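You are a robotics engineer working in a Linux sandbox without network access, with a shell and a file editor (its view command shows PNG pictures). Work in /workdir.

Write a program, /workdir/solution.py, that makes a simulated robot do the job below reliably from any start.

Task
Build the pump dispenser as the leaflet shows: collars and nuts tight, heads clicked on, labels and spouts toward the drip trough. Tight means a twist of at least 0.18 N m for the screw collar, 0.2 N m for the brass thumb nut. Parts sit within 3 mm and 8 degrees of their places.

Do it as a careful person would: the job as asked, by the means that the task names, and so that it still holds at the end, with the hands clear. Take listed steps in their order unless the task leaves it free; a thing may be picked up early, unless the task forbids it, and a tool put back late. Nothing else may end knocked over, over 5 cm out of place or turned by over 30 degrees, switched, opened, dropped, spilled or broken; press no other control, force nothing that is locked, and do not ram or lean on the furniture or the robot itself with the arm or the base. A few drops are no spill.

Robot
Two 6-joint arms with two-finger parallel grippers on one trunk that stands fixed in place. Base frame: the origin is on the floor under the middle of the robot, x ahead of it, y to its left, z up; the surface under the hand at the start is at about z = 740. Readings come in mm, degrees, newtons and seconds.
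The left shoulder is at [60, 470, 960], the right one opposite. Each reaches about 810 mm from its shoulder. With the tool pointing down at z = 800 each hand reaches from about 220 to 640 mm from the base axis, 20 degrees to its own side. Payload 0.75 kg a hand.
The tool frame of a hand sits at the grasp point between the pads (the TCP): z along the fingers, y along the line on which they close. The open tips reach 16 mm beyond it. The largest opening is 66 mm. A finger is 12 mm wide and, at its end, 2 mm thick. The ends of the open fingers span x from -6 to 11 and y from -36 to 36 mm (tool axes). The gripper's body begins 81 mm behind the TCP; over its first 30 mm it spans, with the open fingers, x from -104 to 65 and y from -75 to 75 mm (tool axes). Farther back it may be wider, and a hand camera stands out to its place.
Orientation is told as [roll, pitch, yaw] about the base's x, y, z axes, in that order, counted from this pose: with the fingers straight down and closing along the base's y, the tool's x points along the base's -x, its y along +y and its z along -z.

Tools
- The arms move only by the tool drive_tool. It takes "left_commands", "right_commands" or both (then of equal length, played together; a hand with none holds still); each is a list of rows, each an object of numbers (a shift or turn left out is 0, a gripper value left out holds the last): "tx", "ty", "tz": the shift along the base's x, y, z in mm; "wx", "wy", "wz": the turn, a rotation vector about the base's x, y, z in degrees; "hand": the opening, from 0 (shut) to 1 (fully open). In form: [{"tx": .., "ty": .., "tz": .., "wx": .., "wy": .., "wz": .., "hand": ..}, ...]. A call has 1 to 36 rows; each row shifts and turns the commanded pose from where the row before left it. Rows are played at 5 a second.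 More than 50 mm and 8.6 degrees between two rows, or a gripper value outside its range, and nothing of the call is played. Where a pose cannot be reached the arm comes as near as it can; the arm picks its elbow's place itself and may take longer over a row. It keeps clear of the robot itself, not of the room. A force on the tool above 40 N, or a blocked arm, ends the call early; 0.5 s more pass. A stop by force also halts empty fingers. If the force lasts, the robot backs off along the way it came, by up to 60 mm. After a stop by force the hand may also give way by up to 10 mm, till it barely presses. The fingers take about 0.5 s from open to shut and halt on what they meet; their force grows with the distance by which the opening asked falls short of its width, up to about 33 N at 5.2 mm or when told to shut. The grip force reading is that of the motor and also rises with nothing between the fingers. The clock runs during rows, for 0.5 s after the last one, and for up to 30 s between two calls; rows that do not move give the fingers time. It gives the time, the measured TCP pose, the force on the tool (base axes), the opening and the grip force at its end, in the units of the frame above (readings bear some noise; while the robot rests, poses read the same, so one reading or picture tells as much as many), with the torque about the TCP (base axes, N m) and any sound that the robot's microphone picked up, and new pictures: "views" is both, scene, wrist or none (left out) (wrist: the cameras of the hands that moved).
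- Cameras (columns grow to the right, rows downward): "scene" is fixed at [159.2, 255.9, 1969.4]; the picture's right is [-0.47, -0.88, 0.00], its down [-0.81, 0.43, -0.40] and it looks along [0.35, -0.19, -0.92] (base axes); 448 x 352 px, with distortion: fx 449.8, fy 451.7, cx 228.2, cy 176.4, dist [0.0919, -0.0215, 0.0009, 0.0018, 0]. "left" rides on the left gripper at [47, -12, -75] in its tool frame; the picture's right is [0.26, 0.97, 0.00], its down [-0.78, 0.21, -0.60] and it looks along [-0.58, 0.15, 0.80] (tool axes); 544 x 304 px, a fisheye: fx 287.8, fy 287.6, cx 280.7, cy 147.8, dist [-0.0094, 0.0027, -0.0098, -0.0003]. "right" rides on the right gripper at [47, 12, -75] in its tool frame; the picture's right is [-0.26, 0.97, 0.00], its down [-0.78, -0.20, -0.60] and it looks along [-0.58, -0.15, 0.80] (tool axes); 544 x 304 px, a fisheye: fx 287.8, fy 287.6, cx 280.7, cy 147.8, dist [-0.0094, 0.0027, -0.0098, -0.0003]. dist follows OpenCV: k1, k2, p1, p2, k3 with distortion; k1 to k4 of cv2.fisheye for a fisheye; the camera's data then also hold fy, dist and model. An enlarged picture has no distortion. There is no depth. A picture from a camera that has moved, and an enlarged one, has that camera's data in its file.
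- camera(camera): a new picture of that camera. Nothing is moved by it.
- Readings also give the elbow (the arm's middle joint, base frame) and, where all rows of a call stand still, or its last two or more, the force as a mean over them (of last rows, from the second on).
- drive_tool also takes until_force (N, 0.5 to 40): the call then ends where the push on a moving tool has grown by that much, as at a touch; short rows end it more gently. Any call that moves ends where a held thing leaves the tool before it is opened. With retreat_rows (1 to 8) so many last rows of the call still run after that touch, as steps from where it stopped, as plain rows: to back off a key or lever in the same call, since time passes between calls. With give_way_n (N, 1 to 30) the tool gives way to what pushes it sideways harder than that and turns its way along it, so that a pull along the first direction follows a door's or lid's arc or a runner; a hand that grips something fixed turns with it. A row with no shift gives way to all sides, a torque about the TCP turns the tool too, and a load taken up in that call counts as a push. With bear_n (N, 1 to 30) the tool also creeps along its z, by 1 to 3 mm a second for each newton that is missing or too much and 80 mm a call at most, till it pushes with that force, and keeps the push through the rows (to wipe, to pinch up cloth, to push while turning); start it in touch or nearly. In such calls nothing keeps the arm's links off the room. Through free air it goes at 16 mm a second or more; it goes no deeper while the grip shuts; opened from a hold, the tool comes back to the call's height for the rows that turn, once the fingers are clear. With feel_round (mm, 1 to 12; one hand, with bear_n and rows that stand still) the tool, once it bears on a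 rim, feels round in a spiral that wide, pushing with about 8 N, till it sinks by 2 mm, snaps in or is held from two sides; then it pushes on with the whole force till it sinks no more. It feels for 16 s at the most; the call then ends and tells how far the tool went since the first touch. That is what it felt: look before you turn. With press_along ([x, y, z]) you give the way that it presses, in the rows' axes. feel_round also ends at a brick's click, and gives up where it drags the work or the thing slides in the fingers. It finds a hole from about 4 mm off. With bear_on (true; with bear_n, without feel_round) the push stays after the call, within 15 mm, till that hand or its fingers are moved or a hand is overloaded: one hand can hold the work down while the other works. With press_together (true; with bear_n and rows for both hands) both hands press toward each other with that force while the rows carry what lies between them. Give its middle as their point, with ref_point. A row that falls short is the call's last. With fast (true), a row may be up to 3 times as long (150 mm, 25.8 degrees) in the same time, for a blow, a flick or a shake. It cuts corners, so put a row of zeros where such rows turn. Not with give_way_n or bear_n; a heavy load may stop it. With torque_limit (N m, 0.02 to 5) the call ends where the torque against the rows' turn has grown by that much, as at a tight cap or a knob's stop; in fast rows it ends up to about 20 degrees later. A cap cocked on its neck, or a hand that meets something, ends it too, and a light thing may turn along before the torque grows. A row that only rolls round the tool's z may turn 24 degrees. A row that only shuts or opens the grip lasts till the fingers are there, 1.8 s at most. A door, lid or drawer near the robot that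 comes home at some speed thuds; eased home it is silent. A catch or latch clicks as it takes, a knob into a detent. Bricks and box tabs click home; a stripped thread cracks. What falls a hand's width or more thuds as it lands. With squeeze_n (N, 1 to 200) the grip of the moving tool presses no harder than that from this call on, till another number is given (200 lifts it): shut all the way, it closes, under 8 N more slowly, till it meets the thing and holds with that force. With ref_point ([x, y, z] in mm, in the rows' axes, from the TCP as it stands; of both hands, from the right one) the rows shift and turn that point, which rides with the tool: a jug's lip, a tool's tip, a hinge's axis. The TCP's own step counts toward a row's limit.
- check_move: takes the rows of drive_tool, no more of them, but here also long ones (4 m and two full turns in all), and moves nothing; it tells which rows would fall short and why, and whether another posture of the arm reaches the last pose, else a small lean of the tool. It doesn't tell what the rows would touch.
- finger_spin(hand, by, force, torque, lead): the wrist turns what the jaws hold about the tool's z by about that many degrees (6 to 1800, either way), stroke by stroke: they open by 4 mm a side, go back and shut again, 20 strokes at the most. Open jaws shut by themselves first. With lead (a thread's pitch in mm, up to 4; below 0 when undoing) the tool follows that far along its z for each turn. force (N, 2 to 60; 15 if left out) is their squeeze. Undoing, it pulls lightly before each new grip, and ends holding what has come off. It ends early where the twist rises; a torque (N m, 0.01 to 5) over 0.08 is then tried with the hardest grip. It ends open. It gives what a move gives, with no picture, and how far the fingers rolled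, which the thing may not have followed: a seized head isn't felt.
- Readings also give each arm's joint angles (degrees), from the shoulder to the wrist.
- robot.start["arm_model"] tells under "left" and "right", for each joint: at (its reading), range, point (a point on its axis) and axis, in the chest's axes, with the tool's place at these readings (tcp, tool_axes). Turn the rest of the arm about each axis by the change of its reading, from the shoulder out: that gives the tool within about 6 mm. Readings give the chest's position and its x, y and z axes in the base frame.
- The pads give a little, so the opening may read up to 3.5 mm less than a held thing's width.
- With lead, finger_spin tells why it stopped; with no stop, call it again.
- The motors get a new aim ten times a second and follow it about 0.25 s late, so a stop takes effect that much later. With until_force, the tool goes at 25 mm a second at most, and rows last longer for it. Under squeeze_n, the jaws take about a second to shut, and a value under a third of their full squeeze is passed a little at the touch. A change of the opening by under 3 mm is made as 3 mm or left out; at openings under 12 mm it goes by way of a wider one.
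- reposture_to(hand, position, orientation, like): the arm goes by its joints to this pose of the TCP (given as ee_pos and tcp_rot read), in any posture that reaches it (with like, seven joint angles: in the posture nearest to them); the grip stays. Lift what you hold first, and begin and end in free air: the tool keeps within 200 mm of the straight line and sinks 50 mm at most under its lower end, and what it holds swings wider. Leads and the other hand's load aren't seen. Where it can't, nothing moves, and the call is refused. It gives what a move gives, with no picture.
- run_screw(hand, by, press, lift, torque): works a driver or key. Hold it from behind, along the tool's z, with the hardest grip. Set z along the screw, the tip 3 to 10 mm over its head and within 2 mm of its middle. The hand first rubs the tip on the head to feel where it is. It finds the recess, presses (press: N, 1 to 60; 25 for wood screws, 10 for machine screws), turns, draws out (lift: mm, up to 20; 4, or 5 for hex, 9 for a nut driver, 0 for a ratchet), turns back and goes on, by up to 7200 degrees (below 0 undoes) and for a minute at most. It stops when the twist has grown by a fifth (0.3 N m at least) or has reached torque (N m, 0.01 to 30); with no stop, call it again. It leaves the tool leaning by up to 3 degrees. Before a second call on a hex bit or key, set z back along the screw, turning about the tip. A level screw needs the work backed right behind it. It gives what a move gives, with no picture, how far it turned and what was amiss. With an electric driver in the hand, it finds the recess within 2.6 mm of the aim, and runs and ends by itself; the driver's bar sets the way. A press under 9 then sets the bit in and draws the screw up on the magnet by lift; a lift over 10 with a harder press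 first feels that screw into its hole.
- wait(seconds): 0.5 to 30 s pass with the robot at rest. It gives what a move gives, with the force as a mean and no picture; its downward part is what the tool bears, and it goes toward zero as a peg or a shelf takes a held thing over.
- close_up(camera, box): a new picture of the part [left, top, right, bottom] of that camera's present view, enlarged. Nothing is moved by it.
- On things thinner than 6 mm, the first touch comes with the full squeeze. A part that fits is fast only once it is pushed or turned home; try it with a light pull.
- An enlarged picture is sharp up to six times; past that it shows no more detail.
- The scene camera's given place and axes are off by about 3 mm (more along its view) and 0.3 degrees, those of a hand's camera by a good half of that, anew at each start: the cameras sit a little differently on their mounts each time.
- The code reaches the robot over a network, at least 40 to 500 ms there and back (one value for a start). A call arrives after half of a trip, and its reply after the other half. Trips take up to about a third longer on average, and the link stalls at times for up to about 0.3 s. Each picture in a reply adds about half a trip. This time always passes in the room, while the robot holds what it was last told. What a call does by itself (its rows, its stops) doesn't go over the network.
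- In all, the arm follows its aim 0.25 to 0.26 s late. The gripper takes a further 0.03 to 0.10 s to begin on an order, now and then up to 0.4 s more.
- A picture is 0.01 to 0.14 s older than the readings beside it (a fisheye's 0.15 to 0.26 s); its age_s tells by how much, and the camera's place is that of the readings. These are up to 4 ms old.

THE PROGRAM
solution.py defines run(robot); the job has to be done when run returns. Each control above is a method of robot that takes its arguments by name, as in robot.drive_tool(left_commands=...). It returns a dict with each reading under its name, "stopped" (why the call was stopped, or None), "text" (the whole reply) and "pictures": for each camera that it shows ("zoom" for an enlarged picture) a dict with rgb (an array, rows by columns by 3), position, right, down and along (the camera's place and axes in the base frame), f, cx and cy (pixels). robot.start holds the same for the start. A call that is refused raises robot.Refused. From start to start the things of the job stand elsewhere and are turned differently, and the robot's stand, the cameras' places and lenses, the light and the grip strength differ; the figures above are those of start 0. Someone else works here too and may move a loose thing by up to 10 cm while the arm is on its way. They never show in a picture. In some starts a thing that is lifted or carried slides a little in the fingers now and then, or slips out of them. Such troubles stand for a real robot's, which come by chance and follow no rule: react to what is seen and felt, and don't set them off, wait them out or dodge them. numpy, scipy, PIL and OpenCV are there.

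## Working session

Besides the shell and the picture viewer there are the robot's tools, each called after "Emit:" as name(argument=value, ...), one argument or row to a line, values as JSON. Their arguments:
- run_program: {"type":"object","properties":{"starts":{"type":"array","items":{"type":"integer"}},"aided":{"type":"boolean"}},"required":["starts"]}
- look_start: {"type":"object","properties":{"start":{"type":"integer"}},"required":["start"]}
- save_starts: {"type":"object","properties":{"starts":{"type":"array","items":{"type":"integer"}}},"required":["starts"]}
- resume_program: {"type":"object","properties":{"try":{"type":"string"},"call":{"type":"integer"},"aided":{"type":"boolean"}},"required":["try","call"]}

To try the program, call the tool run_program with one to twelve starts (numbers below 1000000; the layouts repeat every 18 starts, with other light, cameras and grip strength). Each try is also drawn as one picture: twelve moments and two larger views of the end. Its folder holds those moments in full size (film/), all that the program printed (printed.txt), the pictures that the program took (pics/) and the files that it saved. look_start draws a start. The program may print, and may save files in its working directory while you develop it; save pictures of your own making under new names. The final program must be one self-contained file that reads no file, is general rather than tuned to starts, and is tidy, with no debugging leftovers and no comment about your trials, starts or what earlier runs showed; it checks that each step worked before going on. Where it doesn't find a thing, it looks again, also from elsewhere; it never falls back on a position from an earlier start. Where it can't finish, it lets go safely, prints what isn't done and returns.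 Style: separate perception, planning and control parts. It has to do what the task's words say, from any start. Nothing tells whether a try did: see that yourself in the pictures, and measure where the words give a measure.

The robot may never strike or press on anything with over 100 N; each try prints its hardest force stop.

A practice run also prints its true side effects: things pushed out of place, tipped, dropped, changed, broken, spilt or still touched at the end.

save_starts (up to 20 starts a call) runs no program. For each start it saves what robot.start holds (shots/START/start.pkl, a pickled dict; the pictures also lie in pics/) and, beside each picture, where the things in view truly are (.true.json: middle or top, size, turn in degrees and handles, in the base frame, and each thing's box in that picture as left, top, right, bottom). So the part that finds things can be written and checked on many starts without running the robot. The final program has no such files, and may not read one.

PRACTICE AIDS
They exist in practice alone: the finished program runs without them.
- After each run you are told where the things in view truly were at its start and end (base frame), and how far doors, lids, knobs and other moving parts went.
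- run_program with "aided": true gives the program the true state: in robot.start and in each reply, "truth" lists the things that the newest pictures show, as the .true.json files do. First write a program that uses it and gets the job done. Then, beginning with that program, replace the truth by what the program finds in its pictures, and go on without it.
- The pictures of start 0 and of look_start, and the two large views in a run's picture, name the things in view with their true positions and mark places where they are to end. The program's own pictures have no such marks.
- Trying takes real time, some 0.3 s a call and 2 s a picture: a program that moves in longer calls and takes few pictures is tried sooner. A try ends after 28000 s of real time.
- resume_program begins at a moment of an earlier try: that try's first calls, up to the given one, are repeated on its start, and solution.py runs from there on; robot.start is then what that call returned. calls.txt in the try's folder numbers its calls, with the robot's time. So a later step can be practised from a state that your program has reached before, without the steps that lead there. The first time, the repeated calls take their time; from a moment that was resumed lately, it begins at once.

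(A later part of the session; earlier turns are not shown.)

```bash
cd /workdir && cat src/d_world.py src/e_eyes.py
```

```text
# ======================================================================================
# Perception: where everything is, and how well that is known
# ======================================================================================

CREEP = (0.05, 0.05, 0.02, 0.02, 0.02, 0.04)      # how far a thing may move unnoticed during a call


class Frame:
    """A pose on a parent. Its error is a twist in its own axes, one block of the world's filter."""

    def __init__(self, world, parent, local, errors):
        self.parent, self.local, self.block = parent, local, world.allocate(errors)
        world.frames.append(self)

    @property
    def pose(self):
        return self.parent.pose @ self.local if self.parent else self.local

    @property
    def position(self):
        return self.pose[:3, 3]

    @property
    def root(self):
        return self.parent.root if self.parent else self

    def add_slopes(self, slopes, pivot, sign):
        slopes[:, self.block] += sign * lever(self.pose, pivot)
        if self.parent:
            self.parent.add_slopes(slopes, pivot, sign)

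    def correct(self, change):
        self.local = self.local @ twist_about(np.zeros(3), change[self.block])


class Thing(Frame):
    def __init__(self, world, kind):
        super().__init__(world, None, np.eye(4), np.ones(6))
        self.kind, self.lost, self.fitted = kind, True, False
        self.handle = kind.handles[0] if kind.handles else None
        self.haunts = []        # (parent, local pose) pairs that it may have dropped into
        world.things.append(self)

    @property
    def known(self):
        return not self.lost and (not isinstance(self.parent, Thing) or self.parent.known)

    @property
    def loose(self):
        return self.handle is not None and self.parent is None

    @property
    def body(self):
        return self.kind.shape, self.pose

    @property
    def skin(self):
        return apply(self.pose, self.kind.shape.skin)

    @property
    def grip_point(self):
        return apply(self.pose, self.handle.point)


class Hand(Frame):
    """The true tool pose: the joint readings, plus offsets and flex, plus passing slack in the base's axes."""

    OFFSETS = (1.2, 0.7, 0.9, 3.0, 2.5, 2.5)
    FLEX = (0.01, 1.5, 1.5, 6.0, 6.0, 0.01)
    SLACK = np.array([1.5, 1.5, 1.5, 0.5, 0.5, 0.5])

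    def __init__(self, world, side, start):
        super().__init__(world, None, np.eye(4), self.SLACK)
        self.side, self.held = side, None
        self.failures = []      # postures in which a move or a grasp went wrong
        self.calibration, self.joint_block = np.zeros(12), world.allocate(self.OFFSETS + self.FLEX)
        self.read(start)
        mount = inverse(self.reading) @ View(start["pictures"][side]).pose
        self.camera = Frame(world, self, mount, (1.3, 1.3, 1.3, 0.15, 0.15, 0.15))

    def read(self, reply):
        rotation = Rotation.from_euler("xyz", reply[self.side + "_tcp_rot"], degrees=True).as_matrix()
        self.reading = pose_of(reply[self.side + "_ee_pos"], rotation @ TOOL_DOWN)
        self.opening = reply[self.side + "_width"]
        self.push = reply[self.side + "_ft_force"][2]
        self.twist = -self.reading[:3, 2] @ reply[self.side + "_torque"]
        rounded = np.delete(reply[self.side + "_joint angles"], 2).astype(float)
        slopes = jacobian(self.side, rounded)
        miss = twist_between(tool_pose(self.side, rounded), self.reading)
        self.joints = rounded + np.linalg.solve(slopes.T @ slopes + np.eye(6), slopes.T @ miss)
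        self.load = gravity_load(self.side, self.joints)
        self.locate()

    def locate(self):
        self.true_joints = self.joints + self.calibration[:6] + self.calibration[6:] * self.load
        self.flange = tool_pose(self.side, self.true_joints)

    @property
    def pose(self):
        return pose_of(self.flange[:3, 3] + self.local[:3, 3], self.local[:3, :3] @ self.flange[:3, :3])

    def readings_for(self, pose):
        """The joint readings at which the tool truly has that pose."""
        flange = pose_of(pose[:3, 3] - self.local[:3, 3], self.local[:3, :3].T @ pose[:3, :3])
        joints = joints_for(self.side, flange) - self.calibration[:6]
        return joints - self.calibration[6:] * gravity_load(self.side, joints)

    def add_slopes(self, slopes, pivot, sign):
        slopes[:, self.block] += sign * lever(pose_of(self.position), pivot)
        columns = jacobian(self.side, self.true_joints, pivot)
        slopes[:, self.joint_block] += sign * np.c_[columns, columns * self.load]

    def correct(self, change):
        super().correct(change)
        self.calibration += change[self.joint_block]
        self.locate()


class World:
    """A Kalman filter over the things, the hands and the cameras."""

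    def __init__(self, start):
        self.covariance, self.frames, self.things = np.zeros((0, 0)), [], []
        self.hands = {side: Hand(self, side, start) for side in SIDES}
        self.overview = View(start["pictures"]["scene"])
        self.scene = Frame(self, None, self.overview.pose, (3, 3, 6, 0.3, 0.3, 0.3))

    def allocate(self, errors):
        size = len(self.covariance)
        self.covariance = np.pad(self.covariance, (0, len(errors)))
        self.covariance[size:, size:] = np.diag(np.square(errors))
        return slice(size, size + len(errors))

    def all(self, *kinds):
        return [thing for thing in self.things if thing.known and (thing.kind in kinds or not kinds)]

    def on_floor(self, spots, thing):
        """Spots on the table, raised onto the stand's plate or the rack's where a part would lie on these."""
        spots = spots.copy()
        for holder in self.all(STAND, RACK) if thing.handle else ():
            low, high = holder.kind.shape.boxes[0]
            local = apply(inverse(holder.pose), spots)[:, :2]
            spots[np.all((local > low[:2]) & (local < high[:2]), axis=1), 2] += high[2]
        return spots

    def read(self, reply):
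        """Takes new joint readings. Things creep, and the farther an arm went, the less of its slack is left."""
        for thing in self.things:
            self.covariance[thing.block, thing.block] += np.diag(np.square(CREEP))
        for hand in self.hands.values():
            before = hand.joints
            hand.read(reply)
            travel = np.linalg.norm((hand.joints - before) * (1, 1, 1, 1, 1, 0.1))
            kept = np.exp(-travel / 60 - min(travel, 1) / 50)
            hand.local = blend(np.eye(4), hand.local, kept)
            self.covariance[hand.block] *= kept
            self.covariance[:, hand.block] *= kept
            self.covariance[hand.block, hand.block] += np.diag((1 - kept ** 2) * hand.SLACK ** 2)

    def slopes(self, frame, reference, pivot):
        """How the twist of a frame against a reference depends on the filter's errors."""
        slopes = np.zeros((6, len(self.covariance)))
        for member, sign in ((frame, 1), (reference, -1)):
            if member:
                member.add_slopes(slopes, pivot, sign)
        return slopes

    def doubt(self, frame, reference, pivot):
        slopes = self.slopes(frame, reference, pivot)
        return slopes @ self.covariance @ slopes.T

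    def measure(self, frame, reference, pivot, information, pull):
        """Takes in a twist of a frame against a reference; pull is information times twist."""
        slopes = self.slopes(frame, reference, pivot)
        shared = self.covariance @ slopes.T
        gain = shared @ np.linalg.inv(np.eye(6) + information @ slopes @ shared)
        covariance = self.covariance - gain @ information @ shared.T
        self.covariance = (covariance + covariance.T) / 2
        change = gain @ pull
        for member in self.frames:
            member.correct(change)

    def loosen(self, thing, errors, about=None):
        """Allows for a thing having moved, by errors along and about the base's axes or a pose's."""
        about = pose_of(thing.position) if about is None else about
        spread = lever(inverse(thing.pose) @ about, np.zeros(3)) * errors
        self.covariance[thing.block, thing.block] += spread @ spread.T

    def put(self, thing, parent, local, errors):
        """Forgets what was known of a thing's pose and sets it anew."""
        thing.parent, thing.local, thing.lost = parent, local, False
        self.covariance[thing.block] = self.covariance[:, thing.block] = 0
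        self.loosen(thing, errors)

    def hand_over(self, thing, parent, spin=0.0):
        """Lets a thing ride on a new parent from where it is now, with its model spun about its axis."""
        pose, carry = spun(thing.pose, spin), np.eye(len(self.covariance))
        carry[thing.block] = lever(pose, thing.position).T @ self.slopes(thing, parent, thing.position)
        self.covariance = carry @ self.covariance @ carry.T
        thing.parent, thing.local = parent, inverse(parent.pose) @ pose if parent else pose

    def constrain(self, thing, reference, pose, errors):
        """Takes in that a thing has a pose, within errors along and about the base's axes."""
        information = np.diag(1 / np.square(errors))
        self.measure(thing, reference, thing.position, information, information @ twist_between(thing.pose, pose))


# ======================================================================================
# Perception: tracking known things and finding new ones
# ======================================================================================

ON_TABLE = np.array([1.0, 1.0, 0.0, 0.0, 0.0, 1.0])      # the ways in which a standing thing can move
GOOD_MATCH = 0.5


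class Sight:
    """One view of the world."""

    def __init__(self, world, view, camera):
        self.world, self.view, self.camera = world, view, camera
        self.quality, self.in_plain_view = {}, []
        hulls = []
        for hand in world.hands.values():
            if hand is camera.parent:
                hulls += [apply(hand.pose, hull) for hull in finger_hulls(hand.opening)]
            else:
                hulls += arm_hulls(hand.side, hand.true_joints, hand.opening)
        blank = view.rgb.max(axis=2) == 0 if camera is world.scene else False
        view.hidden = cv2.dilate(self.cover(hulls) | blank, np.ones((9, 9))) > 0

    def project(self, points):
        return self.view.project(apply(inverse(self.camera.pose), points))

    def cover(self, hulls):
        return self.view.cover([apply(inverse(self.camera.pose), hull) for hull in hulls])

    def screens(self, *but):
        return [thing.body for thing in self.world.all() if thing not in but]

    def rating(self, thing):
        """How well a thing, with all that it bears, has matched."""
        return np.median([quality for other, quality in self.quality.items() if thing in (other, other.root)] or 0)

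    def confirms(self, thing):
        return self.rating(thing) > GOOD_MATCH

    def fit(self, things, slack=np.zeros(6)):
        """Matches things as one rigid group; None if too little of them is in view."""
        bodies, screens = [thing.body for thing in things], self.screens(*things)
        seen = outline(self.view, self.camera.pose, bodies, screens)
        if len(seen) < max(10, len(bodies[0][0].points) / 16 - 12) or seen.breadth < 2:
            return None
        pivot = seen.points.mean(0)
        covariance = self.world.doubt(things[0], self.camera, pivot) + np.diag(np.square(slack) + 0.05)
        return fit(self.view, self.camera.pose, bodies, screens, seen, pivot, covariance)

    def believe(self, frame, found, roughness=1.0):
        """Feeds a match to the filter, allowing for small errors of the models."""
        ray = found.pivot - self.camera.position
        error = roughness * max(0.2, 0.4 * np.linalg.norm(ray) / self.view.focal[0])
        share = error / (np.linalg.norm(found.seen.points.std(0)) + 1)
        noise = np.diag([error ** 2] * 3 + [np.degrees(share) ** 2] * 3)
        noise[:3, :3] += np.outer(ray, ray) * share ** 2
        damping = np.linalg.inv(np.eye(6) + found.information @ noise)
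        self.world.measure(frame, self.camera, found.pivot, damping @ found.information, damping @ found.pull)

    def track(self, *wanted):
        """Finds the camera's pose from all that stands in view, then the pose of each thing."""
        standing = [thing for thing in self.world.all() if not isinstance(thing.root, Hand)]
        standing.sort(key=lambda thing: np.linalg.norm(thing.position - self.camera.position))
        steady = [thing for thing in standing if self.steady(thing)]
        if steady and np.trace(self.world.doubt(steady[0], self.camera, steady[0].position)) > 6:
            found = self.fit(steady)
            if found and found.quality > 0.4 and len(found.seen) > 100:
                self.believe(steady[np.bincount(found.seen.owner).argmax()], found, roughness=4)
        for thing in sorted(self.world.all(), key=lambda thing: -len(thing.kind.shape.points)):
            if thing in wanted or (thing in steady and self.is_landmark(thing)):
                self.follow(thing, thing in wanted)
        if any(map(self.confirms, self.quality)):
            for thing in self.in_plain_view:
                thing.lost = self.rating(thing) < (0.42 if thing.kind is STAND else 0.25)
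        return self

    def calibrate(self):
        """Finds how a hand camera sits on its mount from its own fingers."""
        hand = self.camera.parent
        bare = copy.copy(self.view)
        bare.hidden = np.zeros_like(bare.hidden)
        found = refine(bare, self.camera.pose, [(finger_shape(hand.opening), hand.pose)], hand.position,
                       self.world.doubt(hand, self.camera, hand.position), reaches=(10, 6, 4, 3, 2))
        if found.quality > GOOD_MATCH:
            self.believe(hand, found)

    def steady(self, thing):
        return np.trace(self.world.doubt(thing, self.world.scene, thing.position)[:2, :2]) < 40

    def pixel_size(self, kind, position):
        return kind.shape.radius * self.view.focal[0] / np.linalg.norm(position - self.camera.position)

    def is_landmark(self, thing):
        return self.pixel_size(thing.kind, thing.position) > 14 and thing.kind is not CRADLE

    def follow(self, thing, insist):
        found = self.fit([thing])
        if not found:
            return
        if found.quality < (0.55 if thing.kind is STAND else 0.65 * insist) and not thing.fitted:
            slack = 5 * ON_TABLE if thing.parent is None else np.array([2, 2, 2, 4, 4, 4])
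            wider = self.fit([thing], slack)
            if wider.quality > max(GOOD_MATCH, found.quality + 0.12):
                self.world.loosen(thing, slack, pose_of(wider.pivot))
                found = wider
        self.quality[thing] = found.quality
        if found.quality > GOOD_MATCH:
            self.believe(thing, found, roughness=4 if thing.kind is LEAFLET else 1)
        if thing.parent is None and len(found.seen) > 50:
            self.in_plain_view.append(thing)

    def printed(self, flask, face):
        """Whether there is print on the face that lies so many degrees round a flask; None if it isn't seen."""
        pose, eye = spun(flask.pose, face), self.camera.position
        y, z = np.meshgrid(np.arange(-14, 15), np.arange(-12, 13))
        points = apply(pose, np.dstack([0 * y, y, z]) + LABEL)
        pixels, brush = self.project(points), np.ones((7, 7))
        seen = self.view.shows(pixels) & in_sight(eye, points.reshape(-1, 3), self.screens(flask)).reshape(y.shape)
        seen = cv2.erode(seen.astype(np.uint8), brush) > 0
        if seen.mean() < 0.6 or unit(apply(pose, LABEL) - eye) @ pose[:3, 0] < 0.3:
            return None
        ink = cv2.morphologyEx(self.view.sample(pixels)[..., 0], cv2.MORPH_BLACKHAT, brush)
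        return bool(np.percentile(ink[seen], 90) > 2.5)

    def colours(self):
        """Each pixel's colour against the table's, as the kinds' colour bounds take it."""
        pixels = self.project(table_grid(15))
        smooth = np.log(cv2.blur(self.view.rgb, (3, 3)).astype(np.float32) + 10)
        table = self.view.pick(smooth, pixels[self.view.shows(pixels)])
        red, green, blue = np.moveaxis(smooth - (np.median(table, axis=0) if len(table) else 0), 2, 0)
        return np.dstack([green, red - green, blue - green])

    def unexplained(self, kind, near):
        """The patches of a kind's colour that belong to no known thing and are not far too large."""
        known = self.cover([apply(thing.pose, hull) for thing in self.world.all() for hull in thing.kind.shape.hulls])
        mask = cv2.inRange(self.colours, *kind.colour)
        mask[self.view.hidden | (cv2.dilate(known, np.ones((7, 7))) > 0)] = 0
        radius = self.pixel_size(kind, near)
        _, patches, sizes, _ = cv2.connectedComponentsWithStats(mask)
        mask[sizes[patches, cv2.CC_STAT_AREA] > 12 * radius ** 2] = 0
        mask = cv2.morphologyEx(mask, cv2.MORPH_CLOSE, np.ones((1 + 2 * int(radius / 10),) * 2))
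        return np.pad(mask[1:-1, 1:-1], 1) > 0

    def colour_share(self, thing):
        """How much of a thing, of all that nothing stands in front of, shows in its own colour."""
        points = apply(thing.pose, thing.kind.shape.skin * (0.8, 0.8, 0.95))
        pixels = self.project(points[in_sight(self.camera.position, points, self.screens(thing))])
        coloured = self.view.pick(cv2.inRange(self.colours, *thing.kind.colour), pixels) > 0
        return np.sum(coloured & self.view.shows(pixels)) / (len(pixels) + 1)

    def right_way_up(self, kind, pose):
        """Whether the shading on top of a collar or nut bears out the end on which a pose has it."""
        if not kind.flat or abs(pose[2, 2]) < 0.7:
            return True
        top = pose_of((*pose[:2, 3], apply(pose, kind.shape.skin)[:, 2].max()))
        rings = [hoops(0 * UP, UP, radius, 1)[0] @ turn(9 * radius * UP) for radius in np.linspace(*kind.flat, 12)]
        dim, bright = np.percentile(self.view.sample(self.project(apply(top, rings)))[..., 0], (15, 85))
        return (bright - dim < 0.16 * (bright + 5)) == (pose[2, 2] > 0)

    def detect(self, thing, rest, area):
        """The best (score, pose, match) of a thing that rests in the given way in an area."""
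        kind, shape = thing.kind, thing.kind.shape
        load = [other for other in self.world.things if other is thing or (other.root is thing and not other.lost)]
        mask = np.any([self.unexplained(part, (*np.mean(area, 0), TABLE_Z)) for part in {one.kind for one in load}], 0)
        core = apply(rest, shape.core)
        rest, core = shifted(rest, core.mean(0) * (-1, -1, 0)), core - core.mean(0) * (1, 1, 0)
        spots = self.world.on_floor(table_grid(8 if shape.radius > 70 else 4, area), thing)
        blurred = cv2.blur(mask.astype(np.float32), (15, 15))
        pixels = self.project(spots + core.mean(0))
        spots = spots[self.view.shows(pixels) & (self.view.pick(blurred, pixels) > 0.1)]
        period = kind.span if tilt_of(rest) < 45 or (tilt_of(rest) > 135 and not kind.span) else 360
        yaws = np.arange(-period / 2, period / 2 + 0.1, 6 if shape.radius > 70 else 10) + yaw_of(thing.pose)
        filled = np.array([self.view.pick(mask, self.project(spots[:, None] + core @ turn(yaw * UP).T)).mean(1)
                           for yaw in yaws])
        best = 0, None, None
        for attempt in range(8):
            if not filled.size or filled.max() < 0.2 or best[0] > (0.85 if attempt < 2 else kind.score):
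                break
            spot = spots[filled.max(0).argmax()]
            near = np.linalg.norm(spots - spot, axis=1) < 30
            variants = [np.r_[spots[near][row.argmax()] - spot, yaw * UP]
                        for yaw, row in zip(wrap(yaws), filled[:, near]) if row.max() > 0.85 * filled.max()]
            pose = shifted(rest, spot)
            corners = spot + core.mean(0) + corners_of([-np.ones(3), np.ones(3)]) * (shape.radius + 15)
            found = match(self.view.crop(self.project(corners), 10), self.camera.pose,
                          [(part.kind.shape, pose @ inverse(thing.pose) @ part.pose) for part in load], spot,
                          np.diag([400, 400, 0.01, 0.01, 0.01, 1e6]), max(10, shape.radius / 8) * np.eye(6)[:2],
                          variants, self.screens())
            pose = found.motion @ pose
            pixels = self.project(apply(pose, shape.core))
            score = found.quality * min(1, 5 * self.view.pick(mask, pixels).mean(), 1.5 * self.view.shows(pixels).mean())
            best = max(best, (score, pose, found), key=lambda item: item[0])
            filled[:, near] = 0
        return best

    def find(self, thing, area=TABLE_AREA, tumbled=False):
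        """Looks for a lost thing as it is laid out, or in any way that it may lie, and puts it back in the world."""
        kind = thing.kind
        finds = [self.detect(thing, rest, area) for rest in (kind.rests if tumbled else kind.rests[:1])]
        finds = [(score - tilt_of(pose) / 3000, pose, found) for score, pose, found in finds
                 if score > kind.score and (not tumbled or self.right_way_up(kind, pose))]
        if finds:
            self.quality[thing], pose, found = max(finds, key=lambda item: item[0])
            leaning = np.array([0, 0, 6, 4, 4, 0]) * (tumbled and thing.handle is not None and kind.span == 180)
            self.world.put(thing, None, pose, 30 * ON_TABLE + rocking(pose) + leaning)
            found.pivot, found.pull = apply(found.motion, found.pivot), np.zeros(6)
            self.believe(thing, found)
            thing.fitted, thing.haunts = False, []
        return bool(finds)

    def recall(self, thing):
        """Looks for a lost thing where it has sat, or may have dropped in."""
        last = thing.parent, thing.local
        for parent, local in [last] + thing.haunts:
            if isinstance(parent, Thing) and parent.known:
                self.world.put(thing, parent, local, (1, 1, 2, 1.5, 1.5, 15 if thing.kind is HEAD else 2))
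                self.follow(thing, False)
                if self.quality.get(thing, 0) > GOOD_MATCH and self.colour_share(thing) > 0.15:
                    return True
        (thing.parent, thing.local), thing.lost = last, True
        return False


def rocking(pose):
    """The errors of a thing's height and tilt as it rests on the table."""
    return np.full(6, 0.15) if tilt_of(pose) < 45 else np.array([1, 1, 1, 3, 3, 3])


def stitched(views):
    """Joins enlarged pictures from one camera into a single view."""
    focal = np.median([view.focal[0] for view in views])
    low = np.min([-view.centre / view.focal for view in views], axis=0) * focal
    high = np.max([(view.size - view.centre) / view.focal for view in views], axis=0) * focal
    width, height = (high - low).astype(int)
    rgb = np.zeros((height, width, 3), np.uint8)
    for view in views:
        scale = focal / view.focal
        cv2.warpAffine(view.rgb, np.c_[np.diag(scale), -low - scale * view.centre], (width, height), rgb,
                       cv2.INTER_LINEAR, cv2.BORDER_TRANSPARENT)
    right, down, along, position = views[0].pose[:3].T
    return View(dict(rgb=rgb, right=right, down=down, along=along, position=position, f=focal, cx=-low[0], cy=-low[1]))
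```

```bash
cd /workdir && cat src/g_arm.py src/i_fasten.py; cat dev/foot.py; cat dev/fkd; cat dev/fake.py
```

```text
# ======================================================================================
# Control: moving an arm
# ======================================================================================

TOUCH = np.zeros(3)


class Setback(Exception):
    """A step has not worked, but may be tried again."""


class Give:
    """Learns how far soft joints stay from their aims: by a bias, by sag under load, and by friction."""

    STIFFNESS = np.array([0.75, 4.6, 4.0, 0.18, 0.9, 0.18])     # N m for each degree

    def __init__(self):
        self.terms = np.c_[np.zeros(6), (0, 2.45, 1.8, 1, 1, 0), (0.35, 0.85, 0.45, 0.15, 0.22, 0.4)]
        self.covariance = np.tile(np.diag([0.1, 0.7, 0.2]) ** 2, (6, 1, 1))

    @staticmethod
    def causes(load, ways):
        return np.c_[np.ones(6), load, -ways]

    def expected(self, load, ways):
        return np.sum(self.terms * self.causes(load, ways), axis=1)

    def for_push(self, slopes, force):
        """How much farther the joints have to aim for the tool to push with a force."""
        return np.degrees(force @ slopes[:3]) / 1000 / self.STIFFNESS

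    def unsettle(self, error):
        self.covariance[:, 0, 0] += np.square(error)

    def learn(self, load, ways, found):
        """Takes in what was found after a free move, for the joints that were driven."""
        surprise = found - self.expected(load, ways)
        for joint in np.flatnonzero(ways):
            cause = self.causes(load, ways)[joint]
            shared = self.covariance[joint] @ cause
            gain = shared / (cause @ shared + (0.06, 0.12, 0.2, 0.05, 0.12, 0.08)[joint] ** 2)
            self.terms[joint] += gain * surprise[joint]
            self.covariance[joint] -= np.outer(gain, shared)


class Arm:
    REST = np.array([0.0, -10.0, 105.0, 0.0, 85.0, 0.0])
    IDLE = np.array([0.03, 0.04, 0.06, 0.08, 0.08, 0.15])   # joint moves that are not worth making
    ROW_KEYS = ("tx", "ty", "tz", "wx", "wy", "wz")

    def __init__(self, robot, world, side):
        self.robot, self.world, self.side, self.hand = robot, world, side, world.hands[side]
        self.give, self.heard = Give(), ""
        self.command, self.in_step = self.hand.reading, False

    def call(self, control, **arguments):
        try:
            reply = getattr(self.robot, control)(**arguments)
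        except self.robot.Refused as refusal:
            raise Setback(f"the robot refused a move: {refusal}") from refusal
        self.world.read(reply)
        self.heard += str(reply.get("heard", ""))
        return reply

    def aim_for(self, joints, ways=np.zeros(6), push=None):
        extra = 0 if push is None else self.give.for_push(jacobian(self.side, joints), push)
        return tool_pose(self.side, joints + extra - self.give.expected(gravity_load(self.side, joints), ways))

    def get_in_step(self):
        """Sets the commanded pose outright, which rows cannot do. It takes free air and a well bent elbow."""
        self.command, self.in_step = self.aim_for(self.hand.joints), True
        angles = Rotation.from_matrix(self.command[:3, :3] @ TOOL_DOWN).as_euler("xyz", degrees=True)
        self.call("reposture_to", hand=self.side, position=self.command[:3, 3].tolist(),
                  orientation=angles.tolist(), like=np.insert(self.hand.joints, 2, 0).tolist())

    def play(self, aims, opening=None, **options):
        """Drives the commanded pose through some aims, one row each where the limits allow it."""
        rows, grip = [], {} if opening is None else {"hand": min(opening / FULL_OPENING, 1.0)}
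        for aim in aims:
            twist = twist_between(self.command, aim)
            count = 1 + int(max(np.linalg.norm(twist[:3]) / 49, np.linalg.norm(twist[3:]) / 25))
            if np.linalg.norm(twist[3:]) / count > 8.4:
                options["fast"] = True
            rows += [dict(zip(self.ROW_KEYS, np.round(twist / count, 4).tolist()), **grip)] * count
            self.command = aim
        for first in range(0, len(rows), 36):
            reply = self.call("drive_tool", **{self.side + "_commands": rows[first:first + 36]}, **options)
            if reply["stopped"] or "out of reach" in reply["text"]:
                self.command, self.in_step = self.hand.reading, False
                self.hand.failures.append(self.hand.true_joints)
                self.check_load()
                raise Setback(f"the {self.side} arm stopped: {reply['stopped'] or 'out of reach'}")
        self.check_load()

    def check_load(self):
        thing = self.hand.held
        if thing and self.hand.opening < min(thing.handle.width / 3, 5):
            self.world.hand_over(thing, None)
            self.hand.held, thing.lost = None, True
            raise Setback(f"the {thing.kind.name} slipped out of the fingers")

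    def follow(self, postures, pace=45.0, opening=None, push=None, **options):
        """Takes the joint readings through some postures at up to pace mm a row, easing out.

        A move that touches something gives the force to push with, even if that is zero.
        """
        postures = np.vstack([self.hand.joints, postures])
        shifts = np.diff([tool_pose(self.side, joints)[:3, 3] for joints in postures], axis=0)
        turns = np.abs(np.diff(postures, axis=0)) * (5, 5, 4, 4, 4, 2)
        steps = np.maximum(np.linalg.norm(shifts, axis=1), turns.max(1))
        marks = np.r_[0, np.cumsum(steps + 1e-6)]
        stops, stride = [marks[-1]], 1.5
        while stops[0] > 1.5 * stride or stops[0] > pace / 2:
            stops.insert(0, stops[0] - min(stride, stops[0] / 1.5))
            stride = min(3 * stride, pace)
        aims, reached, ways = [], self.hand.joints, np.zeros(6)
        for stop in stops:
            joints = np.array([np.interp(stop, marks, column) for column in postures.T])
            change = joints - reached
            moving = (np.abs(change) > self.IDLE) | (change * ways > 0)
            ways = np.where(moving, np.sign(change), ways)
            if not aims:
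                aims.append(self.aim_for(reached, 0.75 * ways))
            reached = np.where(moving, joints, reached)
            aims.append(self.aim_for(reached, ways, push))
        self.play(aims + aims[-1:], opening, **options)
        self.give.unsettle(0.02 + min(marks[-1] / 4000, 0.1))
        if push is None and self.in_step:
            self.give.learn(self.hand.load, ways, self.hand.joints - joints_for(self.side, self.command))

    def line(self, start, end):
        """The joint readings along a straight way, as far as it lies within reach."""
        count = 2 + int(np.linalg.norm(twist_between(start, end)) / 10)
        poses = [blend(start, end, share) for share in np.linspace(0, 1, count)]
        return [self.hand.readings_for(pose if strain(self.hand, pose) < np.inf else within_reach(self.side, pose))
                for pose in poses]

    def go(self, goal, pace=25.0, opening=None, push=None):
        self.follow(self.line(self.hand.pose, goal)[1:], pace, opening, push)

    def travel(self, goal, opening=None):
        if not self.in_step:
            self.pass_over(tool_pose(self.side, self.REST + (self.hand.joints[0], 15, -15, 0, 0, self.hand.joints[5])))
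            self.get_in_step()
        self.pass_over(goal, opening)

    def pass_over(self, goal, opening=None):
        """Goes up, over whatever stands in between, and down to a goal."""
        height = travel_height(self.world, self.hand, goal)
        rise, sink = (self.line(pose, shifted(pose, max(height - pose[2, 3], 0) * UP))
                      for pose in (self.hand.pose, goal))
        over = np.linspace(rise[-1], sink[-1], 12)
        if opening is None or abs(opening - self.hand.opening) < 3:
            self.follow([*rise, *over, *sink[::-1]])
        else:
            self.follow([*rise, *over])
            self.follow(sink[::-1], opening=opening)
        self.allow_for_slip()

    def allow_for_slip(self):
        if self.hand.held:
            self.world.loosen(self.hand.held, (1, 0.1, 1, 0.3, 2, 0.5), self.hand.pose @ pose_of(PAD))

    def bear_down(self, force=0.0):
        """Stays where it is and presses down with a force, letting go of all other strain."""
        self.follow([self.hand.joints], push=-force * UP)

    def rest(self, swing=0.0):
        joints = self.REST + swing * np.eye(6)[0]
        if np.abs(joints - self.hand.true_joints).max() > 8:
            self.travel(tool_pose(self.side, joints), None if self.hand.held else FULL_OPENING)

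    def set_opening(self, opening, squeeze=200):
        self.play([self.command], opening, squeeze_n=squeeze)

    def grips(self, handle, squeeze=200):
        """Shuts the fingers, and tells whether they have stopped at a handle's width."""
        self.set_opening(0, squeeze)
        return abs(self.hand.opening + PAD_GIVE - handle.width) < handle.play

    def sight(self):
        return Sight(self.world, View(self.robot.camera(camera=self.side)["pictures"][self.side]), self.hand.camera)

    def look(self, *wanted):
        return self.sight().track(*wanted)

    def align(self, goal, wanted, tolerance, tries=4):
        """Looks and corrects until the hand is at goal(), a pose that follows what is seen."""
        swing = max(0.7, np.radians(self.hand.held.kind.shape.radius) if self.hand.held else 0)
        for attempt in range(tries):
            sight = self.look(*wanted)
            miss = twist_between(self.hand.pose, goal(), apply(self.hand.pose, PAD))
            if attempt == tries - 1 or np.linalg.norm(miss * (1, 1, 0.2, 1, 1, swing)) < tolerance:
                return sight
            self.go(goal())


# ======================================================================================
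# Control: fastening a part that the fingers hold in its place
# ======================================================================================

class Screwing:
    """Runs a collar or nut down its thread with a light grip, and tightens it with a hard one."""

    FRICTION = 0.11     # N m of the twist's reading that the wrist takes itself
    RESERVE = 0.11      # N m beyond what counts as tight

    def __init__(self, arm, place):
        self.arm, self.hand, self.place = arm, arm.hand, place
        self.thing, self.kind = place.thing, place.kind

    def posture(self, wrist):
        tool = pose_of((*self.place.pose[:2, 3], self.thing.grip_point[2] + PAD[2]), TOOL_DOWN)
        return np.r_[self.hand.readings_for(tool)[:5], wrist]

    def askew(self):
        """Whether the wrist is off the thread's axis, as after the part has slid in the fingers."""
        square = tool_pose(self.arm.side, self.posture(self.hand.joints[5]))
        return np.linalg.norm(twist_between(self.hand.reading, square) * (1, 1, 0.7, 1, 1, 0)) > 4.5

    def grip(self, squeeze=200):
        if not self.arm.grips(self.thing.handle, squeeze):
            self.thing.lost = True
            raise Setback(f"the {self.kind.name} is not on its thread")

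    def turn(self, angle):
        self.place.wound += angle
        sink = np.clip(self.place.miss(self.thing)[2], 0, angle / 360 * self.kind.thread)
        self.thing.local = shifted(self.thing.local, -sink * UP)
        self.arm.follow([self.posture(self.hand.joints[5] - angle)], push=-1.5 * UP)

    def ease_off(self):
        """Lets go of all strain. If the hand has strayed, it has dragged the stand along."""
        self.arm.bear_down()
        stray = (apply(self.hand.pose, PAD) - self.thing.grip_point) * (1, 1, 0)
        self.arm.world.loosen(self.place.stand, (0.5 + np.linalg.norm(stray) / 2) * np.array([1, 1, 0, 0, 0, 0.4]))
        self.arm.world.constrain(self.thing, self.hand, shifted(self.thing.pose, stray), (2.5, 2.5, 100, 100, 100, 100))

    def wind_back(self):
        arm, place = self.arm, self.place
        self.ease_off()
        arm.set_opening(self.thing.handle.release)
        arm.follow([self.posture(self.hand.joints[5]), self.posture(WRIST_TURN)])
        arm.world.loosen(self.thing, (0, 0, 1, 0, 0, 0))
        arm.world.loosen(place.host, 0.4 * ON_TABLE)
        arm.look(self.thing, place.host, place.stand)
        centred = self.posture(WRIST_TURN)
        if np.linalg.norm(tool_pose(arm.side, centred)[:2, 3] - self.hand.reading[:2, 3]) > 1:
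            arm.follow([centred])

    def free_angle(self):
        """How far it surely still turns freely, by the turns made and by how high it is seen to stand."""
        by_count = 360 * self.place.proud / self.kind.thread - self.place.wound - 30
        return max(by_count, 360 * (self.place.miss(self.thing)[2] - 3.5) / self.kind.thread)

    def run_down(self):
        for _ in range(10):
            if self.hand.joints[5] < 0 or self.askew():
                self.wind_back()
            if self.free_angle() < 45:
                return
            self.grip(squeeze=9)
            self.turn(min(self.free_angle(), self.hand.joints[5] + WRIST_TURN))

    def tighten(self):
        """Turns on in small steps until it is tight or the pads slip, and gives the greatest twist."""
        self.grip()
        twists = [0.0]
        while (twists[-1] < self.kind.tight + self.RESERVE and np.sum(np.greater(twists, 0.13)) < 5
               and self.hand.joints[5] > 15 - WRIST_TURN):
            self.turn(6 if twists[-1] > 0.13 else 15)
            twists.append(self.hand.twist - self.FRICTION)
        return max(twists)

    def run(self):
        self.run_down()
        peaks = [self.tighten()]
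        while peaks[-1] < self.kind.tight + self.RESERVE and len(peaks) < 6:
            self.wind_back()
            peaks.append(self.tighten())
        self.ease_off()
        return max(peaks) > self.kind.tight


def rub_in(arm, place):
    """Slides a part round under light pressure, so that an edge that lies on a rail drops off it."""
    middle = shifted(arm.hand.pose, -place.miss(place.thing)[:3])
    strokes = [(-11, 0), (-11, -8), (9, -8), (9, 8), (-11, 8), (0, 0)] @ place.pose[:3, :2].T
    arm.follow([arm.hand.readings_for(shifted(middle, stroke)) for stroke in strokes], 4, push=-3 * UP)
    arm.bear_down()
    arm.world.put(place.thing, place.host, place.thing.local, (2, 2, 3, 1.5, 4, 1))


def snaps_on(arm):
    """Presses down ever harder until a snap is heard."""
    for force in (14, 21, 28, 35, 42, 48):
        if "snap" in arm.heard or arm.hand.push > 32:
            break
        arm.bear_down(force)
    arm.bear_down()
    return "snap" in arm.heard


def press_with_fingertips(arm, head):
    """Presses on a head from above, for when it slips in the grip before it snaps."""
    def tool(height):
        tips = (*head.position[:2], head.skin[:, 2].max() + height)
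        return shifted(arm.hand.pose, tips - apply(arm.hand.pose, (4, 0, TIP_Z)))

    arm.go(tool(8), opening=3)
    arm.align(lambda: tool(8), [head], 1.0)
    arm.go(tool(-2), 6, push=TOUCH)
    snapped = snaps_on(arm)
    arm.go(tool(25), opening=head.handle.approach)
    arm.world.loosen(head, (1, 1, 4, 1, 1, 3))
< truncated lines 316-328 >
...:
    def __init__(s, r): s._r = r; s.start = r.start; s.Refused = r.Refused
    def __getattr__(s, name):
        def f(**k):
            key = next((a for a in k if 'commands' in a), None); hand = key and _L['job'].world.hands[key[:-9]]
            if key and _L.get('drop') is not None and hand.held:
                rows, n = k[key], _L['drop']; _L['drop'] -= len(rows) + 3
                if _L['drop'] < 0:
                    _L['drop'] = None; n = min(n, len(rows) - 1, 33); w = min((hand.opening + 9) / 66, 1)
                    r = f(**{**k, key: rows[:n] + [dict(x, hand=w) for x in (rows[n:] + [{}])[:2]]})
                    log('INJECTED DROP', short(hand.held), r[hand.side + '_ee_pos'])
                    return dict(f(**{key: [dict(hand=0)]}), stopped='injected')
            elif key: _L['drop'] = None
            try: r = getattr(s._r, name)(**k)
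            except s.Refused as e: log('REFUSED', name, e); raise
            _L['n'] += 1; _L['t'] = r.get('time', _L['t']); _L['last'] = r if 'time' in r else _L.get('last')
            if r.get('truth'): _L['truth'] = r['truth']
            with open('replies.pkl', 'ab') as o: pickle.dump((_L['n'], name, k, {a: b for a, b in r.items() if a != 'pictures'}), o)
            extra = [l for l in r['text'].split('\n') if l and not l.startswith(('left_', 'right_', 'time', 'chest', 'left joints', 'right joints', 'stops so', 'truth'))]
            if extra and name not in ('camera', 'close_up'): log('  >', name, {a: b for a, b in k.items() if 'comm' not in a and name != 'reposture_to'} or '', ' | '.join(extra)[:330])
            return r
        return f
_G = {k: v for k, v in globals().items() if isinstance(v, Kind) or isinstance(v, type) and v.__module__ == Kind.__module__}
class _P(pickle.Pickler):
    def persistent_id(s, o):
        if isinstance(o, _Proxy): return 'robot'
        if isinstance(o, (Kind, type)): return next((k for k, v in _G.items() if v is o), None)
def checkpoint(name, *args):
    with open(f"ck/{_L['n']}.pkl", 'wb') as f: _P(f).dump((_L['job'], _L['step'], name, args))
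def hook(cls, name, before=None, after=None):
    old = getattr(cls, name, None)
    if old is None: return
    def new(s, *a, **k):
        x = before(s, *a, **k) if before else None
        r = old(s, *a, **k)
        if after: after(s, r, x, *a, **k)
        return r
    setattr(cls, name, new)
def _overlay(sight, s=2):
    v = sight.view; im = cv2.resize(v.rgb[..., ::-1], None, fx=s, fy=s, interpolation=cv2.INTER_CUBIC)
    for t, q in sight.quality.items():
        if t.lost: continue
        seen = outline(v, sight.camera.pose, [t.body], sight.screens(t))
        for p in seen.pixels: cv2.circle(im, tuple(np.round(((p + .5) * s - .5) * 16).astype(int)), 12, (0, 255, 0) if q > .5 else (0, 0, 255), -1, cv2.LINE_AA, 4)
    cv2.imwrite(f"ov/{_L['n']:03d}.jpg", im)
def _pre(s, *w):
    ov, s.world.overview = s.world.overview, None; lab, s.view.lab = s.view.lab, None
    with open(f"ck/s{_L['n']}.pkl", 'wb') as f: _P(f).dump((s, w))
    s.world.overview, s.view.lab = ov, lab
    return time.process_time(), {t: inverse(s.camera.pose) @ t.pose for t in w}
def _post(s, r, x, *w):
    o = ''
    for t in dict.fromkeys(w):
        d = twist_between(s.camera.pose @ x[1][t], t.pose)
        o += f" {short(t)} {s.quality.get(t, -1):.2f} d{np.linalg.norm(d[:3]):.1f}/{np.linalg.norm(d[3:]):.1f}"
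    log(f'  look {time.process_time() - x[0]:.1f}s', o, '|', ' '.join(f'{short(t)[:3]}{q * 100:.0f}' for t, q in s.quality.items() if t not in w)); _overlay(s)
hook(Sight, 'track', _pre, _post)
hook(Sight, 'find', None, lambda s, r, x, t, *a, **k: (log('  find', short(t), r and f'{s.quality[t]:.2f}', t.position.round(), round(yaw_of(t.pose)), round(tilt_of(t.pose))) if _L['step'] or not r else 0, _overlay(s, 1)))
hook(Sight, 'recall', None, lambda s, r, x, t: log('  recall', short(t), r, round(s.quality.get(t, -1), 2)) if t in s.quality else 0)
hook(Sight, 'calibrate', lambda s: s.camera.local, lambda s, r, x: log('  mount', twist_between(x, s.camera.local)))
def _went(s, r, x, postures, pace=45, opening=None, push=None, **k):
    free = push is None
    e = twist_between(tool_pose(s.side, postures[-1]), tool_pose(s.side, s.hand.joints)); d = np.linalg.norm(s.hand.position - x)
    log(f"  move {s.side[0]} {d:.0f}{'' if free else ' touch'} err", e, '' if free else _L['last'][s.side + '_ft_force'], '' if free else f'tw {s.hand.twist:.2f}')
hook(Arm, 'follow', lambda s, *a, **k: s.hand.position, _went)
hook(Arm, 'set_opening', None, lambda s, r, x, o, *a, **k: log('  opening', o, *a, s.hand.opening, _L['last'][s.side + '_gripper_force']))
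hook(Robot, 'pick', lambda s, c: log('PICK', c.hand.side, short(c.thing), c.thing.position.round(), f'cost {c.cost:.1f} tilt {180 - tilt_of(c.grip):.0f}'))
def _arm_drop(s, c):
    rng = _L.setdefault('rng', np.random.default_rng(int(abs(s.robot.start['left_ee_pos'][0]) * 10) + _L['n']))
    n = _L.setdefault('drops', {}); name = short(c.thing)
    if name in CFG.get('drop', '') and rng.random() < CFG.get('p', 40) / 100 and n.get(name, 0) < (1 if c.thing.kind in FLASKS + (BAR, TROUGH) else 2):
        n[name] = n.get(name, 0) + 1; _L['next_drop'] = int(rng.integers(3, CFG.get('rows', 20)))
hook(Robot, 'pick', _arm_drop)
hook(Robot, 'grasp', None, lambda s, r, x, c: _L.update(drop=_L.pop('next_drop', None)))
hook(Robot, 'set_down', lambda s, a, p: a.hand.held, lambda s, r, x, a, p: log('SETDOWN', x.position[:2], 'LOST' if x.lost else ''))
hook(Robot, 'drag', lambda s, st, d: log('DRAG', d.hand.side, st.position, round(yaw_of(st.pose)), d.shift, f'tilt {180 - tilt_of(d.hook):.0f} y {d.hook[1, 3]:.0f}'), lambda s, r, x, st, d: log('  stand', st.position, round(yaw_of(st.pose)), round(beyond_reach(st.pose))))
hook(Setback, '__init__', lambda s, *a: log('SETBACK', *a))
def _off(place, thing): return place.miss(thing)
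hook(Place, 'miss', None, lambda s, r, x, t: log('  miss', r, _tr(s)) if traceback.extract_stack()[-3].name != '_off' else 0)
hook(Robot, 'insert', lambda s, a, p: (log('INSERT', short(p), 'ck'), checkpoint('_ins', a, p)))
Job._ins = lambda s, a, p: (s.insert(a, p), s.fasten(p), s.check(p))
Job._fin = lambda s, p: (s.fasten(p), s.check(p))
Job.parts = property(lambda s: s.laid_out + s.tubes)
hook(Job, 'fasten', lambda s, p: (log('FINISH', short(p), 'ck', _off(p, p.thing)[:3]), checkpoint('_fin', p)))
hook(Job, 'recover', lambda s: (log('RECOVER ck', [short(t) for t in s.parts if t.lost]), checkpoint(None)) if any(t.lost or t.parent in s.world.hands.values() for t in s.parts) else 0)
hook(Robot, 'read_label', lambda s, f: yaw_of(f.pose), lambda s, r, x, f: log('  label', short(f), round(x), '->', round(yaw_of(f.pose))))
def _fatal(s, *a):
    if 'cannot be found' in a[0] or 'not found' in a[0]: raise RuntimeError(a[0])
hook(Setback, '__init__', None, lambda s, r, x, *a: _fatal(s, *a))
def _tr(place):
    c = [t for t in _L['truth'] or [] if place.kind.name in t['name'] and np.linalg.norm(t['centre'][:2] - place.pose[:2, 3]) < 35]
    return f"T {c[0]['foot_top_z'][0]:.0f} y{c[0]['yaw']:.0f} t{c[0]['tilt']:.0f}" if c else ''
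def _truth(place):
    T = {}
    for t in _L['truth'] or []: T.setdefault(t['name'], []).append(t)
    st = T.get('dispenser stand')
    if st:
        P = inverse(upright(*st[0]['centre'][:2], yaw=st[0]['yaw'] + 90))
        for n in T:
            if place.kind.name in n: log('  truth', [(apply(P, t['centre'])[:2].round(1).tolist(), t['foot_top_z'], round(wrap(t['yaw'] - st[0]['yaw']))) for t in T[n] if np.linalg.norm(apply(P, t['centre'])[:2]) < 125])
def migrate(world, run):
    if int(run[:3]) > 26: return
    st = [t for t in world.things if t.kind is STAND][0]; st.local = st.local @ pose_of((3, 0, 0))
    for t in world.things:
        if t.parent is st: t.local = pose_of((-3, 0, 0)) @ t.local
        if t.handle and not hasattr(t.handle, 'release'): t.handle = t.kind.handles[0]
def run(robot):
    robot = _Proxy(robot); name = None
    if CFG.get('resume'):
        class U(pickle.Unpickler):
            def persistent_load(s, k): return robot if k == 'robot' else _G[k]
        job, first, name, args = U(open(CFG['resume'], 'rb')).load(); _L['n'] = CFG['call']; _L['last'] = robot.start
        migrate(job.world, CFG['resume'].split('/')[3])
        for t in job.world.things:
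            if t.handle: t.handle = min(t.kind.handles, key=lambda h: np.abs(np.subtract(h.point, t.handle.point)).sum())
        for p, q in zip(job.places, leaflet_places(job.stand)): p.offset, p.rims, p.proud, p.sides, p.leeway = q.offset, q.rims, q.proud, q.sides, q.leeway
        log('resumed; drift', [np.abs(np.delete(robot.start[h + '_joint angles'], 2) - job.world.hands[h].joints).max().round(2) for h in SIDES]); job.world.read(robot.start)
    else: job, first = Job(robot), 0
    _L['job'] = job
    try:
        for i, step in enumerate(job.steps()):
            if i < first or i in CFG.get('skip', ()): continue
            _L['step'] = i; log('STEP', i, 'ck'); checkpoint(None)
            if i > CFG.get('until', 99): break
            if name and i == first:
                try: getattr(job, name)(*args); step = None
                except Setback:
                    if CFG.get('strict'): raise
            if step: job.attempt(step) if hasattr(job, 'attempt') and not CFG.get('strict') else step()
            if 2 <= i < 2 + len(job.places): p = job.places[i - 2]; log('DONE', short(p), _off(p, p.thing)); _truth(p)
    except Exception as e:
        log(traceback.format_exc()[-700:] if not isinstance(e, Setback) else 'GAVE UP'); print('FAILED', repr(e))
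    if hasattr(job, 'wind_up') and 'until' not in CFG: job.wind_up()
    log('END', *[f'{h.side} {h.calibration}' for h in job.world.hands.values()])
#!/bin/bash
# planning test of the drags only
cd /workdir; export OMP_NUM_THREADS=1
sed 's/enumerate(j.steps())/enumerate(j.steps()[:3])/' dev/fake.py > /tmp/fake3.py
(python /tmp/fake3.py 0 1 2 3 4 5 6 7 8 > /tmp/f1.txt 2>&1 & python /tmp/fake3.py 9 10 11 12 13 14 15 16 17 > /tmp/f2.txt 2>&1; wait)
eval "$(tail -1 dev/fk)"
# kinematic stand-in for the robot: tests planning and paths with perfect knowledge
exec(open('/workdir/dev/lib.py').read())
import traceback
class Fake:
    class Refused(Exception): pass
    def __init__(s,n):
        s.start=pickle.load(open(f'/workdir/shots/{n%18}/start.pkl','rb')); s.t=0; s.calls=0
        s.q={h:np.delete(s.start[h+'_joint angles'],2) for h in SIDES}; s.cmd={h:tool_pose(h,s.q[h]) for h in SIDES}; s.w={h:66. for h in SIDES}; s.g=Give(); s.notes=[]
    def reply(s):
        r=dict(stopped=None,text='',time=s.t); s.calls+=1
        for h in SIDES:
            P=tool_pose(h,s.q[h]); r[h+'_ee_pos']=P[:3,3]; r[h+'_tcp_rot']=Rotation.from_matrix(P[:3,:3]@TOOL_DOWN).as_euler('xyz',degrees=True); r[h+'_width']=s.w[h]; r[h+'_torque']=r[h+'_ft_force']=np.zeros(3); r[h+'_joint angles']=np.insert(s.q[h],2,0)
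        return r
    def step(s,h):
        a=joints_for(h,s.cmd[h])
        if a[2]<13 or a[1]>70 or abs(a[5])>175 or a[4]<8 or a[4]>126: s.notes.append(f'LIMIT {a.round()}')
        a=a+s.g.expected(gravity_load(h,s.q[h]),np.zeros(6)); s.q[h]=np.clip(s.q[h],a-s.g.terms[:,2],a+s.g.terms[:,2])
    def drive_tool(s,**k):
        for h in SIDES:
            rows=k.get(h+'_commands')
            if not rows: continue
            s.t+=len(rows)*.2+.7; w=s.job.world; hand=w.hands[h]; worst=(99,)
            skins=[(t,t.skin) for t in w.all() if t is not hand.held]
            for r in rows:
                tw=np.array([r.get(x,0) for x in Arm.ROW_KEYS]); assert np.linalg.norm(tw[:3])<50 and np.linalg.norm(tw[3:])<(25.8 if k.get('fast') else 8.6)
                s.cmd[h]=twist_about(s.cmd[h][:3,3],tw)@s.cmd[h]; s.step(h); P=tool_pose(h,s.q[h])
                if 'hand' in r:
                    near=[t for t in w.all() if t.handle and np.linalg.norm(t.grip_point-apply(P,PAD))<8]
                    s.w[h]=max(r['hand']*66,near[0].handle.width-1 if near else 0)
                for t,sk in skins:
                    if np.linalg.norm(t.position-P[:3,3])<450 and (not t.handle or np.linalg.norm(t.grip_point-apply(P,PAD))>25) and not(t.kind is STAND and s.w[h]<1):
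                        worst=min(worst,(round(clearance(P,s.w[h],sk),1),t.kind.name))
            if worst[0]<4: s.notes.append(f'{worst[1]} {worst[0]}')
        return s.reply()
    def reposture_to(s,hand,position,orientation,like):
        s.cmd[hand]=pose_of(position,Rotation.from_euler('xyz',orientation,degrees=True).as_matrix()@TOOL_DOWN); s.step(hand); s.t+=1.2; return s.reply()
    def camera(s,camera): return s.start
class Stub:
    def confirms(s,t): return True
    def calibrate(s): pass
    def printed(s,f,face): return abs(wrap(yaw_of(f.pose)+face))<45
    def track(s,*a,**k): return s
Arm.sight=lambda s:Stub()
Place.seats=lambda s,t:np.linalg.norm(s.miss(t)[:3])<7
def rub_in(a,p): pass
def trace(cls,name,f):
    old=getattr(cls,name)
    def new(s,*a,**k):
        print(' ',f(s,*a),end='')
        try: return old(s,*a,**k)
        finally:
            if s.robot.notes: print(' !',list(dict.fromkeys(s.robot.notes))[:3],end=''); s.robot.notes.clear()
    setattr(cls,name,new)
trace(Robot,'pick',lambda s,c:f'{c.hand.side[0].upper()}:{c.thing.kind.name.split()[0 if c.thing.kind in FLASKS else -1][:4]}({c.cost:.1f} t{180-tilt_of(c.grip):.0f})')
trace(Robot,'set_down',lambda s,a,p:'>' if not isinstance(p,tuple) or p[0][0,3]>320 else f'x{p[0][0,3]:.0f}')
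trace(Robot,'drag',lambda s,st,d:f'DRAG {d.hand.side} c{d.cost:.1f} y{d.hook[1,3]:.0f} t{180-tilt_of(d.hook):.0f} {d.shift[:2].round()}')
trace(Robot,'insert',lambda s,*a:'')
trace(Robot,'peer_at',lambda s,*a:'o')
Screwing.run=lambda s:(s.turn(0),setattr(s.thing,'local',shifted(s.thing.local,-s.place.miss(s.thing)[2]*UP)),s.wind_back(),s.turn(320),True)[-1]
def snaps_on(arm):
    h=min(arm.world.all(HEAD),key=lambda t:np.linalg.norm(t.position-arm.hand.position)); h.local=shifted(h.local,-2.5*UP); return True
def main(n):
    found=pickle.load(open(f'/workdir/keep/s{18+n%18}/found.pkl','rb'))
    if n%18==13: found+=[('screw collar',upright(333,-133)),('screw collar',upright(340,-281)),('thumb nut',upright(400,-380))]
    def find(sight,t,area=None):
        i=[a for a,_ in found].index(t.kind.name); r.job.world.put(t,None,found.pop(i)[1],np.ones(6)*.1); return True
    Sight.find=find; Robot.locate=lambda s,things,area=None:all([find(None,t) for t in things])
    r=Fake(n); r.job=j=Job(r); t0=time.time(); print('==',n,end='')
    for h in j.world.hands.values(): j.world.covariance[h.joint_block,h.joint_block]*=1e-6
    try:
        for i,st in enumerate(j.steps()):
            st()
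            if i==0: im=topview(j.world,col=(200,200,200))
    except Setback as e: print(' SETBACK',e)
    cv2.imwrite(f'/tmp/top{n}.png',topview(j.world,im)); globals()['J']=j
    print(f'\n   sim {r.t:.0f}s calls {r.calls} cpu {time.time()-t0:.0f}s')
if __name__=='__main__':
    for n in map(int,sys.argv[1:]): main(n)
```

```bash
cd /workdir && cat dev/ed.py && cat dev/fk && cat dev/mk.py && cat dev/inc && cat dev/ev
```

```text
def sub(f,a,b):
    f='/workdir/src/'+f if '/' not in f else f
    import glob; f=glob.glob(f+'*')[0]
    s=open(f).read(); assert s.count(a)==1,(f,s.count(a),a); open(f,'w').write(s.replace(a,b))
def between(f,a,b,new):
    import glob; f=glob.glob('/workdir/src/'+f+'*')[0]
    s=open(f).read(); assert s.count(a)==1,(f,s.count(a),a); i=s.index(a); j=s.index(b,i+1) if b else len(s); open(f,'w').write(s[:i]+new+s[j:])
#!/bin/bash
# planning test on all layouts, brief output
cd /workdir; export OMP_NUM_THREADS=1; (python dev/fake.py 0 1 2 3 4 5 6 7 8 > /tmp/f1.txt 2>&1 & python dev/fake.py 9 10 11 12 13 14 15 16 17 > /tmp/f2.txt 2>&1; wait)
cat /tmp/f1.txt /tmp/f2.txt | tr -d '\n' | sed "s/==/\n/g" | sed "s/  */ /g; s/ t0)/)/g; s/[LR]:[a-z]*([0-2]\.[0-9]\( t[12].\)\?)//g; s/ [>o]//g; s/'stand [0-9.]*',\?//g; s/! \[ *\]//g; s/L:tube([23]\.. t..)//g; s/L:trou(6..)//; s/'stand -[0-4]\..',\?//g; s/! \[ *\]//g; s/L:tube([345][^)]*)//g; s/! \['stand -2.4'\]//; s/calls.*//; s/  */ /g" | cut -c1-400
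# mk.py final | mk.py [resume=folder:call] [until=n] [skip=a,b] [strict=1] [extra=file]
import sys,glob
src=''.join(open(f).read() for f in sorted(glob.glob('/workdir/src/*.py')))
if sys.argv[1:]==['final']: open('/workdir/solution.py','w').write(src.rstrip()+'\n'); sys.exit()
c=dict(a.split('=') for a in sys.argv[1:]); extra=open(c.pop('extra')).read() if 'extra' in c else ''
if 'resume' in c: f,n=c['resume'].split(':'); c['resume']=glob.glob(f'/workdir/runs/{f}*')[0]+f'/ck/{n}.pkl'; c['call']=int(n); open(c['resume'])
for k in ('until','p','rows'):
    if k in c: c[k]=int(c[k])
if 'skip' in c: c['skip']=[int(x) for x in c['skip'].split(',')]
s=src+f'CFG={c!r}\n'+open('/workdir/dev/foot.py').read()+extra; compile(s,'s','exec'); open('/workdir/solution.py','w').write(s)
#!/bin/bash
# incidents of a run with n following events
dev/ev $1 0 9999 ${3:-150} | grep -v "RECOVER\|label\|FINISH\|slipped\|heard: snap" | grep -A${2:-3} "INJECTED\|SETBACK\|  >"
#!/bin/bash
# ev run [from to]: main events
grep 'PICK\|INSERT\|FINISH\|DONE\|  >\|SETBACK\|find\|DRAG\|RECOVER\|recall\|[0-9]   stand\|SETDOWN\|INJECTED\|label' /workdir/runs/$1*/log.txt | awk -v a=${2:-0} -v b=${3:-9999} '$1>=a&&$1<=b' | cut -c1-${4:-125}
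```

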